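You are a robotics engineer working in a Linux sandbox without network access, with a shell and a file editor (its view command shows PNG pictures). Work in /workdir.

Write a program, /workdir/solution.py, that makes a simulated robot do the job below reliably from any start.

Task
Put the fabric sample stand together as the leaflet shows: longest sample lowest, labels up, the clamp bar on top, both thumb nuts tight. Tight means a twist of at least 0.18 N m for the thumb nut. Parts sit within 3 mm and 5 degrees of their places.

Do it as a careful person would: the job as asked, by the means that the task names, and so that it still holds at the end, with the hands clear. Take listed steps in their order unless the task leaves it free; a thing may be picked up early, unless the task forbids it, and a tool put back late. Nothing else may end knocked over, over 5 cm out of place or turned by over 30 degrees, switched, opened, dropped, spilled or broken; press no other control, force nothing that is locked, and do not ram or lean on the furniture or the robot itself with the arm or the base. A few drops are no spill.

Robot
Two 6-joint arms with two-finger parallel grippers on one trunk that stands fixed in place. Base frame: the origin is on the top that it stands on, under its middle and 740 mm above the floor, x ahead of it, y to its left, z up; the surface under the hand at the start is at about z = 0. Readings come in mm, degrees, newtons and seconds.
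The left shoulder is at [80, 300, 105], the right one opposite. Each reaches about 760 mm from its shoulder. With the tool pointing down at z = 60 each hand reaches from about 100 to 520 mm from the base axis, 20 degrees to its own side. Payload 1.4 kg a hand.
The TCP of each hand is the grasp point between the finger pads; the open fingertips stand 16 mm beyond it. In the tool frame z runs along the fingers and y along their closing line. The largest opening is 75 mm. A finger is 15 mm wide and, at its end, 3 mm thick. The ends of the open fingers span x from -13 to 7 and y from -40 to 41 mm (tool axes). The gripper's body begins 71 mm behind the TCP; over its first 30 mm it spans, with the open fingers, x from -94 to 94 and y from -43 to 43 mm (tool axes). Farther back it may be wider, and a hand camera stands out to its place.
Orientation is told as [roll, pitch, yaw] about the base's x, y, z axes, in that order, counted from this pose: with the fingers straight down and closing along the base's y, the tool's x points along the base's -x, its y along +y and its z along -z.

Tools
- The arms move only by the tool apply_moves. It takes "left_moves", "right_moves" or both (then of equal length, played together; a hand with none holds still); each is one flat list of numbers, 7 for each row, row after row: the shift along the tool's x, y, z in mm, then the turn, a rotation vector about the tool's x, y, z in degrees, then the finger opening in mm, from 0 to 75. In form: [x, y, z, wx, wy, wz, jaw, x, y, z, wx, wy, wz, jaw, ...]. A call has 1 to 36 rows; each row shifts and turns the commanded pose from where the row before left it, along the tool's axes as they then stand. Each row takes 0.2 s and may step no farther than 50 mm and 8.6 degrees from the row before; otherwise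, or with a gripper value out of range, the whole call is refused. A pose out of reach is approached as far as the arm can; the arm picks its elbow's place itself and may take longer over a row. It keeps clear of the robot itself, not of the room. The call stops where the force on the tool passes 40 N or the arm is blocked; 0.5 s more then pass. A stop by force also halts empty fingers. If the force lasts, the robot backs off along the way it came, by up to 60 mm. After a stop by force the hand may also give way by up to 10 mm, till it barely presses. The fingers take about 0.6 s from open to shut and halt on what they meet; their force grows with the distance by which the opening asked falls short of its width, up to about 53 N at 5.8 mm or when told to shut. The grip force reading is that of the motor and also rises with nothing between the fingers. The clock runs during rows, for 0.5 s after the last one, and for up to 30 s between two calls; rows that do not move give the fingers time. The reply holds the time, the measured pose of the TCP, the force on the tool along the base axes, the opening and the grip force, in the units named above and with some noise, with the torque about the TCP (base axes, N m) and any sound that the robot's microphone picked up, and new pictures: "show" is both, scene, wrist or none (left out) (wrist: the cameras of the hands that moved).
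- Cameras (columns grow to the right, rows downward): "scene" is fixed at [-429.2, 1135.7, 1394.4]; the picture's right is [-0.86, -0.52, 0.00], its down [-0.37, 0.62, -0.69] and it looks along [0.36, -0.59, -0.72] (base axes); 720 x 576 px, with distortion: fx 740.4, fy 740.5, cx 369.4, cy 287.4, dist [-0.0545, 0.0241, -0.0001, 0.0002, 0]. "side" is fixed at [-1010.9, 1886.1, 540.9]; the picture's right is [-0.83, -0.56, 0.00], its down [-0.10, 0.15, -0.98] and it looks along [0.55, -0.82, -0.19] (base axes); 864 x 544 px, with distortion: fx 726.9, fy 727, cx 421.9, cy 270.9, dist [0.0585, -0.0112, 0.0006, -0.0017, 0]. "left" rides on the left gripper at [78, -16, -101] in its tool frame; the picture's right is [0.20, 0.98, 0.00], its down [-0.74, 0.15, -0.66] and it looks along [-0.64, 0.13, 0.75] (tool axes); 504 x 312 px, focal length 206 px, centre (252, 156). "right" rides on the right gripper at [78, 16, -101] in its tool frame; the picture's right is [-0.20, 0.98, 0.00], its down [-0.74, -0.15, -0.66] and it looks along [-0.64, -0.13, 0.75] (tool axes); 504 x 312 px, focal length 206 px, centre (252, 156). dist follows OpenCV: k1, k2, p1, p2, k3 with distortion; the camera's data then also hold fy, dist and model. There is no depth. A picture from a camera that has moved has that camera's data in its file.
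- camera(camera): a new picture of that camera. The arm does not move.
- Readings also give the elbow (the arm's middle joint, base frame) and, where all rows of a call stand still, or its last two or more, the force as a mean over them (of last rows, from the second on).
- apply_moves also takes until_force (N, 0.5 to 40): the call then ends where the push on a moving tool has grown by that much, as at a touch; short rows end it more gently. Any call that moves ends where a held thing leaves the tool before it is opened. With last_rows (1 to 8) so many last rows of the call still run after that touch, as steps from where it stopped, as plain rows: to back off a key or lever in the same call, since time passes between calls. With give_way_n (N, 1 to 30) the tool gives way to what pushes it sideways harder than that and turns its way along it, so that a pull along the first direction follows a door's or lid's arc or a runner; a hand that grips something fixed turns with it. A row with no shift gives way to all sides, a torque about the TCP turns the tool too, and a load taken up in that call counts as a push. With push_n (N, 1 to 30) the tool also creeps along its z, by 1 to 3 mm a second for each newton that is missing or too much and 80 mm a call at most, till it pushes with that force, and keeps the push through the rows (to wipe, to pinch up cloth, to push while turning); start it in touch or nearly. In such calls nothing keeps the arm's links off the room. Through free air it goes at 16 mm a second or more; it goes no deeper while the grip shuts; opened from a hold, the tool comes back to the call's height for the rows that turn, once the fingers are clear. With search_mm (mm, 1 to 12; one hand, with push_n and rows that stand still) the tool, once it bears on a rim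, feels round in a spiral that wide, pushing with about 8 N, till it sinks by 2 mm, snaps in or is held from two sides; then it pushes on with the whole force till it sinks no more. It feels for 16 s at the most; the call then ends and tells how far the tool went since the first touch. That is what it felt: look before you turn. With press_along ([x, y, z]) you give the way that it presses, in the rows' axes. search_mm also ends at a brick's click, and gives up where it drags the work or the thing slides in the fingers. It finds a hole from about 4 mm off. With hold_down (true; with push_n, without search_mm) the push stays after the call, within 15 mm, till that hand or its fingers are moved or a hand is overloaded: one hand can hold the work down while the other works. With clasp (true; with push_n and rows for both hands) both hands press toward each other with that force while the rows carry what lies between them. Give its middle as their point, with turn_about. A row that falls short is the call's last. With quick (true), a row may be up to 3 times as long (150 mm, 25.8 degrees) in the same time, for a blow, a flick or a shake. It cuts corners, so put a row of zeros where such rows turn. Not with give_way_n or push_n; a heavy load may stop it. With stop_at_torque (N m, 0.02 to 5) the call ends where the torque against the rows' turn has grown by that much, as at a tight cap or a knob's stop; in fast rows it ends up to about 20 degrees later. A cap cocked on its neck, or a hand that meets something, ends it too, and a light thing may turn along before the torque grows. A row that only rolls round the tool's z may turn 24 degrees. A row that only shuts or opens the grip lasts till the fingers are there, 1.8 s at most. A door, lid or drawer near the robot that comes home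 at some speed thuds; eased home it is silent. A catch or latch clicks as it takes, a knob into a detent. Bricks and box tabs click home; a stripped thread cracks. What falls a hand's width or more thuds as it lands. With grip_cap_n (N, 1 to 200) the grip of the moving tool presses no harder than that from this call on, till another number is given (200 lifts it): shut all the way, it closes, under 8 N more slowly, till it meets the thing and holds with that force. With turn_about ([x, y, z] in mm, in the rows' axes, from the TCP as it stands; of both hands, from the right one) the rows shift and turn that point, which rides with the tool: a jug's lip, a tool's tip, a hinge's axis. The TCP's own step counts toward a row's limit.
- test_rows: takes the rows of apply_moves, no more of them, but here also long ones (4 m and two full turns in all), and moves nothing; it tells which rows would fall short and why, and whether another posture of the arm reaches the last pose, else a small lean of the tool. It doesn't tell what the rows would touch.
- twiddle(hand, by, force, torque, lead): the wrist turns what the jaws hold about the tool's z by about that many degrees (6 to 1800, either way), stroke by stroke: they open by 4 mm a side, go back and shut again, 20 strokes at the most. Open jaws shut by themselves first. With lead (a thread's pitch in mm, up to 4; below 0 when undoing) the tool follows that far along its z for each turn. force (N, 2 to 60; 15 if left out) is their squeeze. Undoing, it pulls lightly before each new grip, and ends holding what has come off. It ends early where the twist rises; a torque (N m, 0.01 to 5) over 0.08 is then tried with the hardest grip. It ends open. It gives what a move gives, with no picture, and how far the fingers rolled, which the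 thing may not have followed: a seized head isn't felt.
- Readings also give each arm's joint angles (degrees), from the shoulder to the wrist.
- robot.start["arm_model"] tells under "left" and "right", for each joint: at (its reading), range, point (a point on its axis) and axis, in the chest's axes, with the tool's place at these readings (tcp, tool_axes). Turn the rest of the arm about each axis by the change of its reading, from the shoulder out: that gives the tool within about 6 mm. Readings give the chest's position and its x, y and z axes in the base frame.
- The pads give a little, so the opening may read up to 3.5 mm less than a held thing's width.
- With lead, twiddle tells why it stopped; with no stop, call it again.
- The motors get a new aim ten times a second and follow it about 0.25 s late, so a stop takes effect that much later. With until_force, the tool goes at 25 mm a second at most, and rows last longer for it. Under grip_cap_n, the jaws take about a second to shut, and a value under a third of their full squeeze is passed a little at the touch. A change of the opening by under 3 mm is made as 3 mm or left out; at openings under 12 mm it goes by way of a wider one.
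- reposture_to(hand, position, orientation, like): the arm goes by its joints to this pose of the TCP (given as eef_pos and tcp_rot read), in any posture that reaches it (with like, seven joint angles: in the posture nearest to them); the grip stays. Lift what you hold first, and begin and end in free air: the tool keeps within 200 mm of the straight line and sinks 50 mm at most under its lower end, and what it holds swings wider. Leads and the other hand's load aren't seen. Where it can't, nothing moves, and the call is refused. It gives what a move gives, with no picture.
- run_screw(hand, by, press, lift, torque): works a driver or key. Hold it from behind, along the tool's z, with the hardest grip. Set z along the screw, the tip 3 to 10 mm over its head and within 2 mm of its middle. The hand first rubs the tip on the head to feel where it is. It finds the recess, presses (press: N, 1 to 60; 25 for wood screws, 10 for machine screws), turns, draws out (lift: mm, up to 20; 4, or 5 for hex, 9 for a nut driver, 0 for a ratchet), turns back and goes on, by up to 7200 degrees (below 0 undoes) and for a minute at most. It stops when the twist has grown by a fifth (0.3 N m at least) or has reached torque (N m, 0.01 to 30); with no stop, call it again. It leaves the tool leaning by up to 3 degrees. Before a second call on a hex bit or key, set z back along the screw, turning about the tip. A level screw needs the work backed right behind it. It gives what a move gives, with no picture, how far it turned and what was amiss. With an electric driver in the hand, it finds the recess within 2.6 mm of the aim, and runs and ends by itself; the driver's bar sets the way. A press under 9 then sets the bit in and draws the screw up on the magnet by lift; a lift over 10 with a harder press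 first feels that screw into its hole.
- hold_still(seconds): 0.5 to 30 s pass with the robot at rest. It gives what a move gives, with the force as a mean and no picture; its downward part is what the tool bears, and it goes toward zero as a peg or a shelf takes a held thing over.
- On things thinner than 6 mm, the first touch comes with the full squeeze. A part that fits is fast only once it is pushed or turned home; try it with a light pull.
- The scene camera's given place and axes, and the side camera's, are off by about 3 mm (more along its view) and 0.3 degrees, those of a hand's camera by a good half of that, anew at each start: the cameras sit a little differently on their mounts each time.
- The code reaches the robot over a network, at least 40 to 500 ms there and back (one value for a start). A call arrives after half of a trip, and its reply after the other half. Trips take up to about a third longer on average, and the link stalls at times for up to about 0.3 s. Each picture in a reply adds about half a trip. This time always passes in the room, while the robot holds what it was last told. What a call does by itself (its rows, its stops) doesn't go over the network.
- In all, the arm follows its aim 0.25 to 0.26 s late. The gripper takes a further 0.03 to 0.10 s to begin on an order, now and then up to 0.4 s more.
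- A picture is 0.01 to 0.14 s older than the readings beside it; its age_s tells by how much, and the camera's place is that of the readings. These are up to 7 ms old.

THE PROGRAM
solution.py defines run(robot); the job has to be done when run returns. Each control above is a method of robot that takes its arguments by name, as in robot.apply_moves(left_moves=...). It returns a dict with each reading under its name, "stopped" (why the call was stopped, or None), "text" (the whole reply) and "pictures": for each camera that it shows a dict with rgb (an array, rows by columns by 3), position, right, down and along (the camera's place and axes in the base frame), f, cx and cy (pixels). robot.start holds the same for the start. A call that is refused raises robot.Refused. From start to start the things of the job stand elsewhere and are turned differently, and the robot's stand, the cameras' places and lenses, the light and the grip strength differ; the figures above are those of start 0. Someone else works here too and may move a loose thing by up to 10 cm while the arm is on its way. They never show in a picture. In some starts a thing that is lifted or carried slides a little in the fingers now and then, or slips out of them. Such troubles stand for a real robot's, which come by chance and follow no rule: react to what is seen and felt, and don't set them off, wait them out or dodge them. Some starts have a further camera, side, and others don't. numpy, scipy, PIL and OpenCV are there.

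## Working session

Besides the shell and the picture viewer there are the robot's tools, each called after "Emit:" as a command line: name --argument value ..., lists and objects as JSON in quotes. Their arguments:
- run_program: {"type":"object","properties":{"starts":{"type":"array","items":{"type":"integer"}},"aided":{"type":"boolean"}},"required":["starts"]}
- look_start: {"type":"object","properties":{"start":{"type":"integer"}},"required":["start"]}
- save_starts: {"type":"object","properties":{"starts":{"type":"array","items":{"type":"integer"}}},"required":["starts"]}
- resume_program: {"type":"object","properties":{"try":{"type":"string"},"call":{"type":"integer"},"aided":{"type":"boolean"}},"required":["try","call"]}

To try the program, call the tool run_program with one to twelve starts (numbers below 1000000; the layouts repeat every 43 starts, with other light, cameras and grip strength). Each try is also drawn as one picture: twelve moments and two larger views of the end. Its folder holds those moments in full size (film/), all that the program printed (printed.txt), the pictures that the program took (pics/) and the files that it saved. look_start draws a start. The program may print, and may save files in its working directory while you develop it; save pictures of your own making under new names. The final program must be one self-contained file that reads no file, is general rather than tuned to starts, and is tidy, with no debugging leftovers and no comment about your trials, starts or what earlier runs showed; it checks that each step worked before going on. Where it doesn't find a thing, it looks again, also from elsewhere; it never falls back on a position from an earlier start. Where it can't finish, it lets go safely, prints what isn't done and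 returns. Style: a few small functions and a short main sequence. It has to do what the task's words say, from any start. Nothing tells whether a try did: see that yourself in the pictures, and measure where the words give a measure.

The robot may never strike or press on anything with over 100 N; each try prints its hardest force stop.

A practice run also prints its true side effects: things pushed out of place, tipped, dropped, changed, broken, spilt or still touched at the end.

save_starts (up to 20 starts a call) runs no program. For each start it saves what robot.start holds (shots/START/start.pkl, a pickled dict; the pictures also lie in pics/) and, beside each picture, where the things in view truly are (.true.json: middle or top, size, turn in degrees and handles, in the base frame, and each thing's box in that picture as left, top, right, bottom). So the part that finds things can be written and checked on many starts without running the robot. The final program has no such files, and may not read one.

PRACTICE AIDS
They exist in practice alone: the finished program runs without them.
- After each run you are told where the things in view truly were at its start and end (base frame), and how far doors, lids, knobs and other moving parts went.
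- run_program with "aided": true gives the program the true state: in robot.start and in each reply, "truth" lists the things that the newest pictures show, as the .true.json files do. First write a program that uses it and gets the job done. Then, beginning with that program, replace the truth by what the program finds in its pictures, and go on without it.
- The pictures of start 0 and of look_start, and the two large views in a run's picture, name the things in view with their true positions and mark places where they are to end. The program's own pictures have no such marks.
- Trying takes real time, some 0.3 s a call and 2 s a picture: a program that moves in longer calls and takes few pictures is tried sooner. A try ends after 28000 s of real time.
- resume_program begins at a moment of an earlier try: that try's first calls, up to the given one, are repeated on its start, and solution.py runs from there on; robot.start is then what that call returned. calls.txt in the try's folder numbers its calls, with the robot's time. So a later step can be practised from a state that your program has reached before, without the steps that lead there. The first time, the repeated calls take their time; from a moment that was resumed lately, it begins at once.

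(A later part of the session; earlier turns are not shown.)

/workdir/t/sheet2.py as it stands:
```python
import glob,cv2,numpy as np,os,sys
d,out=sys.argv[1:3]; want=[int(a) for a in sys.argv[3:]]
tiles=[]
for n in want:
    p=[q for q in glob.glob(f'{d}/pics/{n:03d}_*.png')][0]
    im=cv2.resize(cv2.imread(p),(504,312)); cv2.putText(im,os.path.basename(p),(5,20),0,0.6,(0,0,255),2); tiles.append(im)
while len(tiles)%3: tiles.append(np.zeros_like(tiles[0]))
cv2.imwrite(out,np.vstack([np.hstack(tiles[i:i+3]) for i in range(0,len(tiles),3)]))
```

View /workdir/v/s783.png

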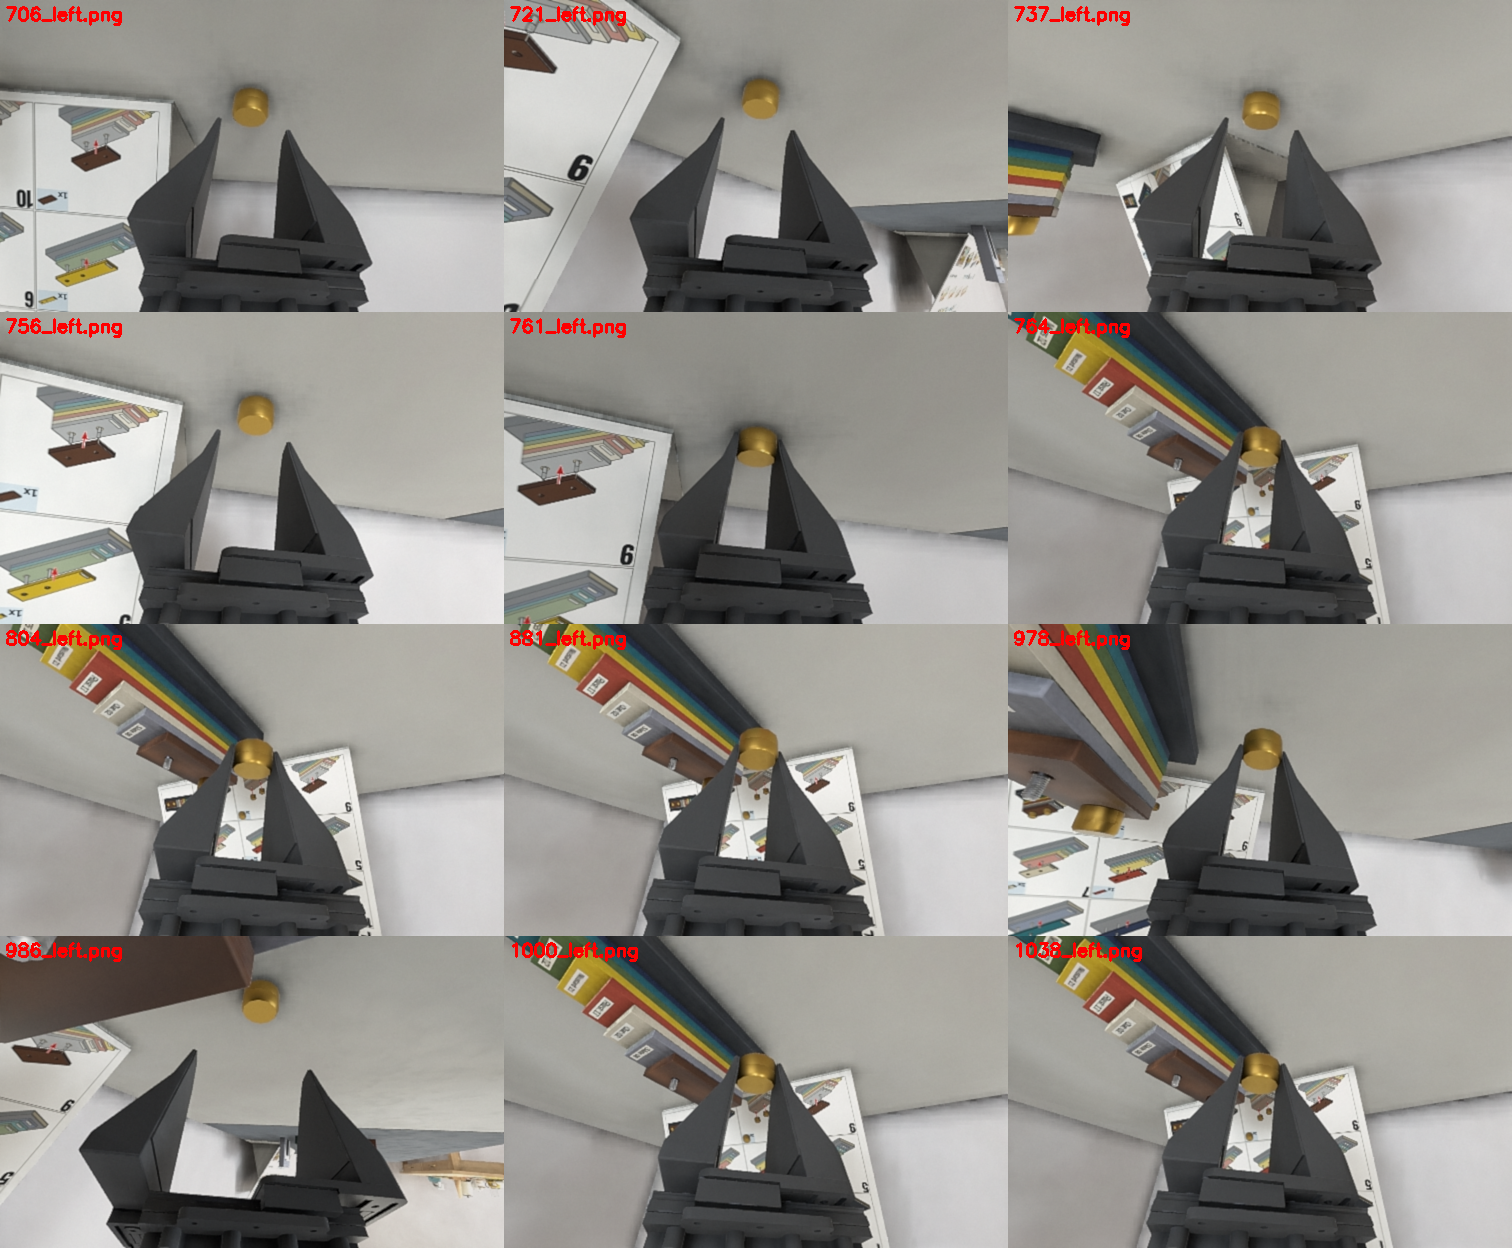

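```bash
cd /workdir; sed -n 1830,2063p solution.py
```

```text
    let_go(arm, world.frame(world.foot) @ seat, "stand", 1.0)
    arm.line(raised(arm.tool, depth + 15))


def stroke_path(arm, centre):
    """Joints that turn the hand clockwise about a nut, with the lean that is easiest."""
    ahead, options = heading(centre[:2] - BASES[arm.side]), []
    for lean in (12, 16, 20, 24, 28, 32):
        tools = [planar(*centre[:2], ahead + angle, centre[2]) @ tool_pose((lean / 12, 0, 0), 0, lean) @ TIP
                 for angle in np.linspace(STROKE, -STROKE, 13)]
        options.append(arm.solve(np.array(tools)))
    return min(options, key=lambda joints: strain(joints).max() + norm(joints[0, 4]) / 40)


def tighten(arm, nut):
    """Turn the nut down stroke by stroke till it resists; its twist is read four times in each stroke."""
    arm.jaw = 44.0
    arm.travel(lifted(arm.side, stroke_path(arm, arm.world.frame(nut)[:3, 3])[0], 35))
    see(arm)
    for stroke in range(45):
        centre = arm.world.frame(nut)[:3, 3] + 5 * UP
        path = stroke_path(arm, centre)
        arm.move(path[::-1] if stroke else path[:1])
        arm.grip(0)
        if not arm.grips(nut):
            nut.fallen = True
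            arm.world.place(nut, pose(centre), "lost")
            raise Trouble(f"the {nut.name} isn't on its post")
        for quarter in np.split(stroke_path(arm, centre - 3 * UP)[1:], 4):
            arm.move(quarter, rest=0)
            nut.tight = arm.sensed("moment")[2] > TIGHT
            if nut.tight:
                arm.grip(44)
                return arm.rise(30)
        arm.grip(44)
        arm.world.state[nut.slot][2] -= min(0.25, arm.world.height(nut) - POSTS[0, 2] + 12)
    raise Trouble(f"the {nut.name} doesn't get tight")


def recover(arm):
    """Get the hand into free air, and lay down what it still holds."""
    world, part = arm.world, arm.part
    if part and arm.sensed("width") < 0.6 * part.width:
        part.fallen = True
        world.place(part, arm.load, "lost")
        arm.part = part = None
    if part is None and arm.jaw == 0:
        arm.grip(min(arm.sensed("width") + 18, 75))
    arm.rise(np.clip(CRUISE - arm.tool[2, 3], 5, 40 if part is None else 100))
    arm.sync()
    if part:
        by_faces = part.width == part.size[2]
        spots = free_spots(world, part) @ (on_edge(part, np.sign(inv(arm.hold)[1, 3])) if by_faces else pose())
        cost = rate(arm.side, spots @ inv(arm.hold), part.opening, obstacles(world, arm.side))
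        cost += norm(spots[:, :2, 3] - arm.load[:2, 3], axis=1) / 300
        (tip_over if by_faces else lay)(arm, spots[cost.argmin()])


# ---------------------------------------------------------------- the job

NEAR_LOOKOUTS = [(25, 200, 15), (0, 190, 10), (55, 230, 12)]
FAR_LOOKOUTS = [(90, 190, 10), (-25, 200, 15), (-60, 190, 10), (-5, 300, 15), (35, 320, 20), (75, 300, 15),
                (-40, 320, 20), (0, 400, 28)]
BASE_LOOKOUTS = [(swing, 190, 12, -100) for swing in (15, -30, -60, -90)] + [(-60, 190, 12, 100)]


class Job:
    """The two arms at work on one stand."""

    def __init__(self, robot):
        self.robot, self.world = robot, World(robot.start)
        self.arms = {side: Arm(robot, self.world, side) for side in BASES}
        self.arm = None

    def use(self, side):
        if self.arm is not self.arms[side]:
            self.arm = self.arms[side]
            self.arm.sync()
        return self.arm

    def park(self, side):
        if norm(self.arms[side].joints - self.world.parked[side]) > 8:
            self.use(side).travel(self.world.parked[side])

    def call(self, side):
        """The arm on this side, with the other one out of its way."""
        self.park(OTHER[side])
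        return self.use(side)

    def overview(self):
        view = self.world.view("scene", self.robot.camera(camera="scene")["pictures"]["scene"])
        observe(self.world, view)
        return view

    def look_from(self, side, joints):
        arm = self.call(side)
        arm.jaw = 75.0
        arm.travel(joints)
        view = arm.look()
        observe(self.world, view)
        return view

    def survey(self):
        """Find the foot, and by it the walls and the leaflet, without reaching out."""
        world, views = self.world, [self.overview()]
        for side in BASES:
            self.park(side)
        views.append(self.overview())
        for entry in NEAR_LOOKOUTS:
            for side in BASES:
                views += [self.look_from(side, lookout(side, *entry)), self.overview()]
            if world.foot.where == "table":
                world.bench = world.frame(world.foot)
                world.leaflet = find_leaflet(world, views)
                if world.leaflet is not None:
                    break
        else:
            raise Trouble("the foot or the leaflet is nowhere to be seen")
        for part, view in product(world.on("table"), views):
            if crosses_box(view.camera[:3, 3], world.frame(part)[None, :3, 3], *board(world.leaflet)):
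                part.where = "lost"
        world.parked = {side: parking(world, side) for side in BASES}
        self.overview()

    def search(self, parts):
        """Look from one place after another, near where they were last seen first, till these parts are found."""
        world = self.world
        entries = NEAR_LOOKOUTS + FAR_LOOKOUTS + BASE_LOOKOUTS
        places = [(side, lookout(side, *entry)) for entry in entries for side in BASES]
        places = [(side, joints) for side, joints in places
                  if clearance(arm_balls(side, joints, hand_balls(75)), obstacles(world, side)) > 15]
        while places and (lost := [part for part in parts if part.where == "lost"]):
            part, tools = lost[0], np.array([forward(*place) for place in places])
            best = np.argmin(norm((tools - world.frame(part))[:, :2, 3], axis=1) / 200 + reluctance(part, tools))
            if part.fallen:
                part.tried += (tools[best],)
            self.attempt(self.look_from, *places.pop(best))
            self.overview()

    def attempt(self, step, *arguments):
        """Try a step; if it goes wrong, get the hand free and empty. Return what the step returns, or None."""
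        try:
            return step(*arguments)
        except (Trouble, self.robot.Refused) as trouble:
            print(trouble)
        for _ in range(5):
            with suppress(Trouble, self.robot.Refused):
                return recover(self.arm)
        raise Trouble(f"the {self.arm.side} arm can't get free")

    def look_round(self, part):
        """Views of the part from three sides."""
        views = []
        for _ in range(3):
            side, tool = vantage(self.world, part, views, self.arm.side)
            part.tried += (tool,)
            views.append(self.look_from(side, self.arms[side].solve(tool)))
        return views

    def inspect(self, nut):
        """Learn how a nut lies, where the views have it or else where it was."""
        world = self.world
        before, views = world.frame(nut), self.look_round(nut)
        for view, (size, frame) in product(views, world.blockers(nut)):
            if size == nut.size:
                view.cover(nut.middle(frame) + CUBE * size / 2)
        for frame in (world.frame(nut), before):
            middle, axis = attitude(views, nut.middle(frame))
            if axis is not None and clearance(np.c_[[middle], 4], [box(*other) for other in world.blockers(nut)]) > 0:
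                nut.axis, nut.fallen = axis, bool(middle[2] > 10)
                return world.place(nut, pose(middle - UP * nut.size[2] / 2), spread=3.0)
        nut.where = "lost"
        raise Trouble(f"the {nut.name} isn't where it was")

    def examine(self, part):
        """Learn how a flat part lies that has fallen; the edges alone don't tell that well where it leans steeply."""
        frame = leaning(self.world, [self.overview(), *self.look_round(part)], part)
        if part.fallen and frame is not None:
            self.world.place(part, frame, spread=8.0)

    def advance(self, part, unsure):
        """Mount the part, or bring it to where it can be mounted from."""
        if unsure and part.kind == "nut":
            self.inspect(part)
        plan = plan_for(self.world, part)
        if plan is None:
            part.where = "lost"
            raise Trouble(f"neither arm can get at the {part.name}")
        arm = self.call(plan.side)
        if plan.action == "drag":
            return drag(arm, part, plan.grasp, plan.target)
        (seize if plan.action == "turn" else take)(arm, part, plan.grasp)
        {"mount": mount, "lay": lay, "turn": tip_over, "flip": tip_over}[plan.action](arm, plan.target)

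    def fasten(self, nut):
        centre = self.world.frame(nut)[:3, 3]
        side = min(BASES, key=lambda side: strain(stroke_path(self.arms[side], centre)).max() + (side != self.arm.side))
        tighten(self.call(side), nut)

    def assemble(self, part):
        """Go on till the part is on the stand, and a nut tight."""
        foot = self.world.foot
        for attempt in range(16):
            unsure = attempt > 0
            if part.fallen and (part.kind != "nut" or part.where == "lost"):
                self.attempt(self.inspect if part.kind == "nut" else self.examine, part)
                unsure = part.where == "lost"
            self.search([foot, part])
            if "lost" not in (foot.where, part.where) and not part.done:
                self.attempt(*((self.fasten, part) if part.where == "stand" else (self.advance, part, unsure)))
            if part.done:
                return
        raise Trouble(f"the {part.name} can't be fitted")


def lookout(side, swing, reach, lean, roll=0):
    """Joints that hold the hand's camera over the table; swing and roll count toward the other arm."""
    yaw, roll = (swing, roll) if side == "right" else (-swing, -roll)
    return inverse(side, tool_pose([*BASES[side], 190] + reach * unit(yaw), yaw, lean)) + roll * ROLL


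def run(robot):
    job = Job(robot)
    parts = job.world.parts[1:]
    try:
        job.survey()
        job.search(parts)
        for part in parts:
            job.assemble(part)
        print("The stand is put together and both thumb nuts are tight.")
    except (Trouble, robot.Refused) as trouble:
        print(f"Not finished: {trouble}. Still to be fitted:", ", ".join(part.name for part in parts if not part.done))
    with suppress(Trouble):
        job.attempt(job.park, job.arm.side)
```

```bash
cd /workdir; ls runs/049_start806/pics/*.png | sed 's/.*\///' | tr '\n' ' '; echo; grep -h -c "left the tool" runs/04[89]_start*/printed.txt | tr '\n' ' '; echo; cat runs/04[89]_start*/printed.txt | cut -c1-100 | sed 's/row [0-9]*/row N/' | sort | uniq -c | sort -rn; for d in runs/04[89]_start*; do cmp -s $d/solution.py solution.py || echo differs $d; done
```

```text
000_left.png 000_right.png 000_scene.png 000_side.png 001_scene.png 007_scene.png 010_left.png 011_scene.png 016_right.png 017_scene.png 018_scene.png 024_right.png 027_right.png 032_right.png 036_right.png 057_left.png 059_left.png 064_left.png 068_left.png 079_right.png 081_right.png 086_right.png 090_right.png 108_left.png 110_left.png 115_left.png 118_left.png 128_right.png 130_right.png 135_right.png 138_right.png 154_right.png 156_right.png 161_right.png 164_right.png 180_left.png 182_left.png 187_left.png 190_left.png 208_right.png 210_right.png 215_right.png 218_right.png 225_right.png 227_right.png 231_right.png 234_right.png 249_right.png 251_right.png 255_right.png 258_right.png 277_right.png 279_right.png 283_right.png 289_scene.png 291_right.png 293_right.png 297_left.png 302_right.png 304_right.png 311_scene.png 313_right.png 315_right.png 319_left.png 324_right.png 326_right.png 333_scene.png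 335_right.png 339_left.png 341_left.png 346_right.png 348_right.png 352_right.png 355_right.png 368_right.png 370_right.png 374_right.png 377_right.png 389_right.png 572_right.png 574_right.png 579_right.png 582_right.png 591_right.png 
0 0 0 0 0 0 0 0 0 0 0 0 0 0 0 0 4 0 0 2 0 0 1 0 
     24 The stand is put together and both thumb nuts are tight.
      4 the right arm was stopped: stopped in row N (right hand): the held thing left the tool; the commande
      3 the left arm was stopped: stopped in row N (left hand): the held thing left the tool; the commanded 
      3 the clamp bar has been moved
      2 the right arm was stopped: stopped in row N (right hand): the force on the tool passed its limit at 
      2 the red sample has been moved
      2 the fingers didn't get down beside the second thumb nut
      2 the fingers didn't close on the second thumb nut as they should
      2 the beige sample has been moved
      1 the yellow sample has been moved
      1 the teal sample isn't where it was
      1 the second thumb nut isn't where it was
      1 the second thumb nut didn't go onto the posts
      1 the red sample isn't where it was
      1 the green sample isn't where it was
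      1 the green sample has been moved
      1 the fingers didn't get down beside the red sample
      1 the fingers didn't close on the yellow sample as they should
```

```bash
cd /workdir; python3 t/sheet2.py runs/049_start806 v/s806.png 283 291 293 297 302 304 313 315 319 324 326 335 339 346 352; sed -n '275,345p' runs/049_start806/calls.txt | awk '{printf "%s:%s:%s ", $1,$2,substr($4,1,3)}'
```

```text
275:585.4:app 276:586.4:rep 277:591.6:app 278:591.8:cam 279:600.2:app 280:601.2:rep 281:604.8:app 282:605.0:cam 283:608.3:app 284:608.5:cam 285:611.8:app 286:613.6:app 287:614.6:app 288:616.2:app 289:618.1:app 290:619.1:rep 291:619.3:cam 292:623.1:app 293:623.3:cam 294:628.3:app 295:629.3:rep 296:634.0:app 297:634.3:cam 298:644.3:app 299:644.5:cam 300:653.7:app 301:654.7:rep 302:658.2:app 303:658.5:cam 304:660.8:app 305:661.1:cam 306:663.7:app 307:665.5:app 308:667.0:app 309:667.3:cam 310:669.5:app 311:671.9:app 312:672.1:cam 313:674.5:app 314:676.4:app 315:678.4:app 316:680.6:app 317:682.3:app 318:689.7:app 319:690.9:app 320:692.1:app 321:693.7:app 322:695.0:app 323:697.9:app 324:698.1:cam 325:700.2:app 326:700.4:cam 327:702.7:app 328:704.9:app 329:706.6:app 330:706.9:cam 331:709.2:app 332:711.2:app 333:711.4:cam 334:713.7:app 335:715.9:app 336:717.8:app 337:719.8:app 338:721.6:app 339:723.9:app 340:725.6:app 341:727.2:app 342:728.3:app 343:733.8:app 344:734.0:cam 345:735.5:app 
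```

View /workdir/v/s806.png

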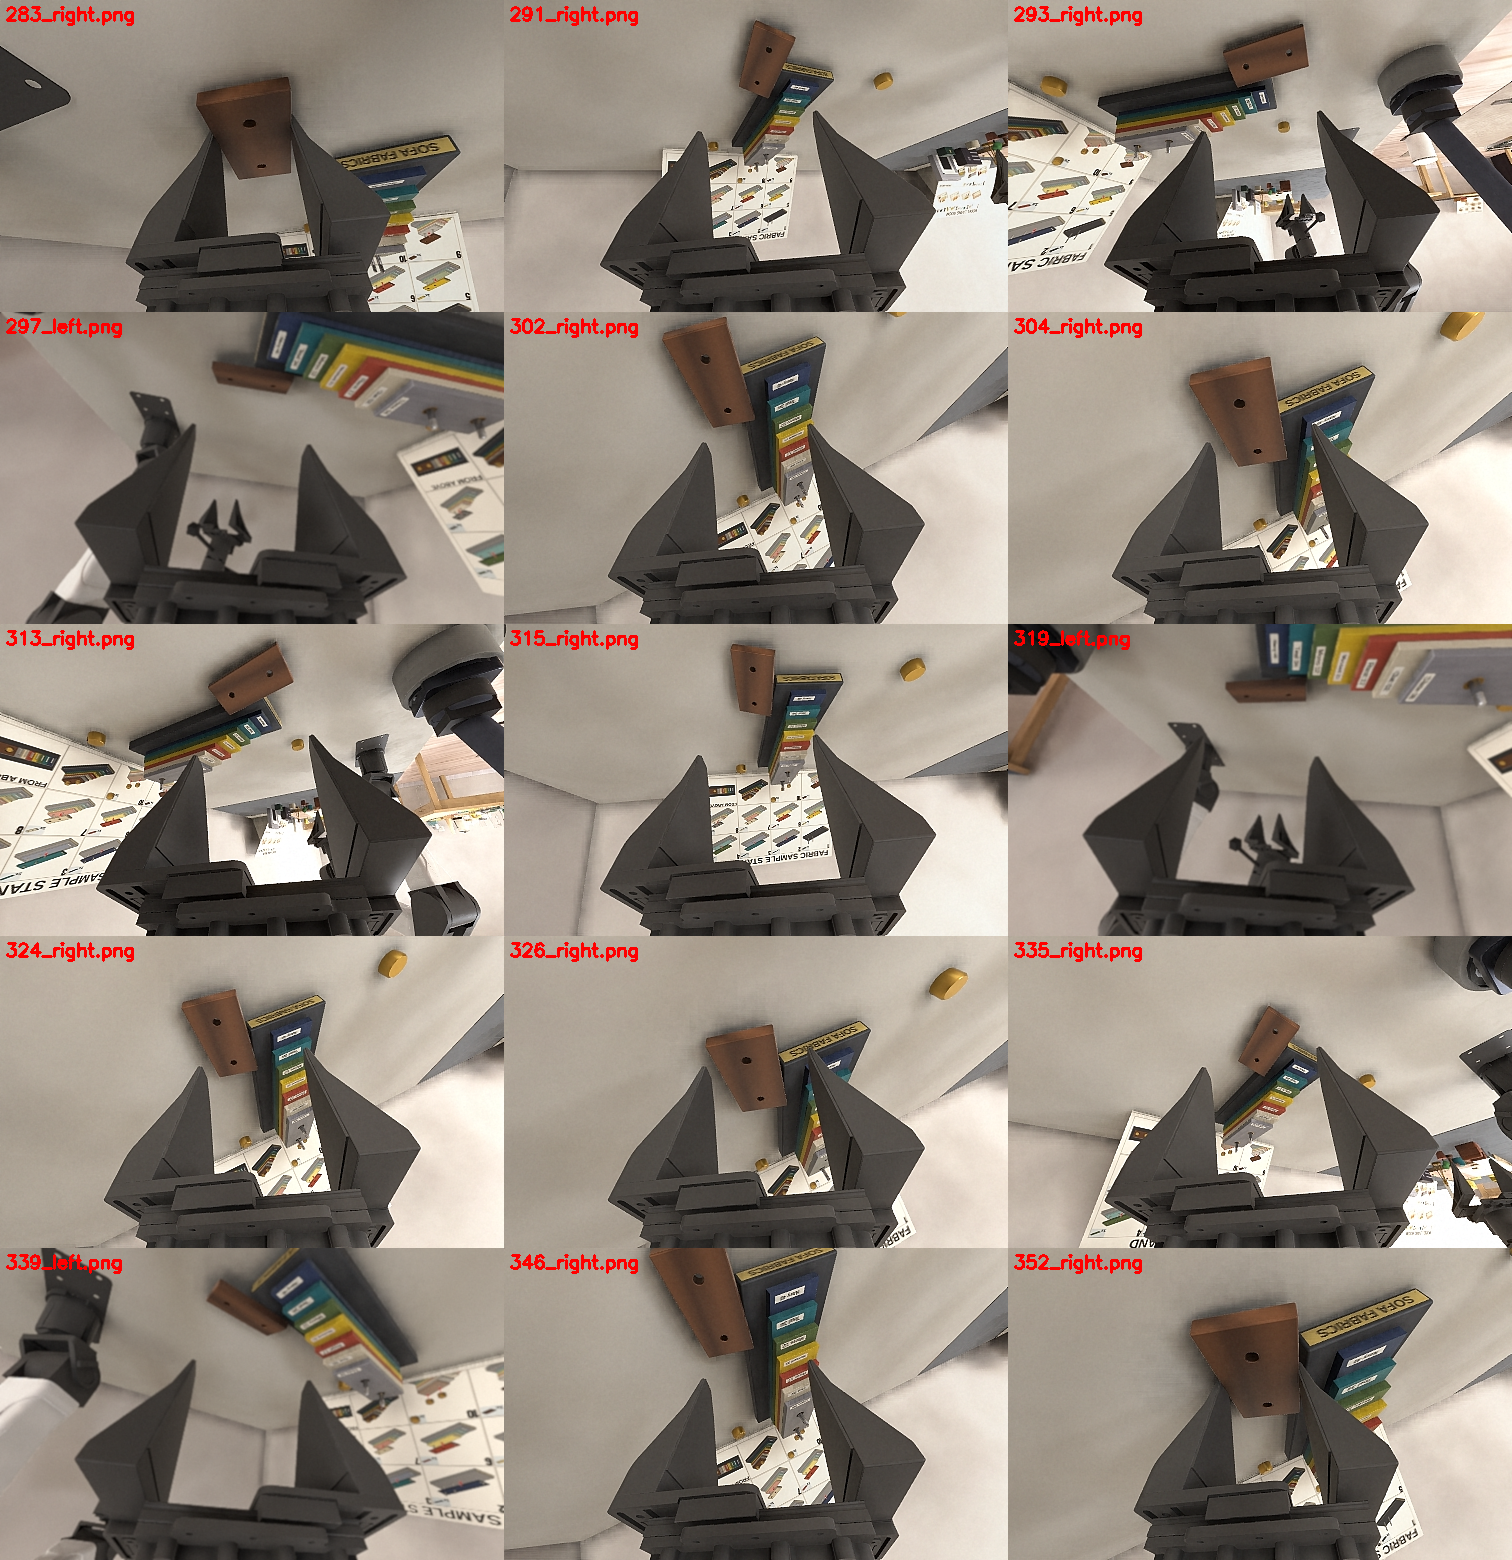

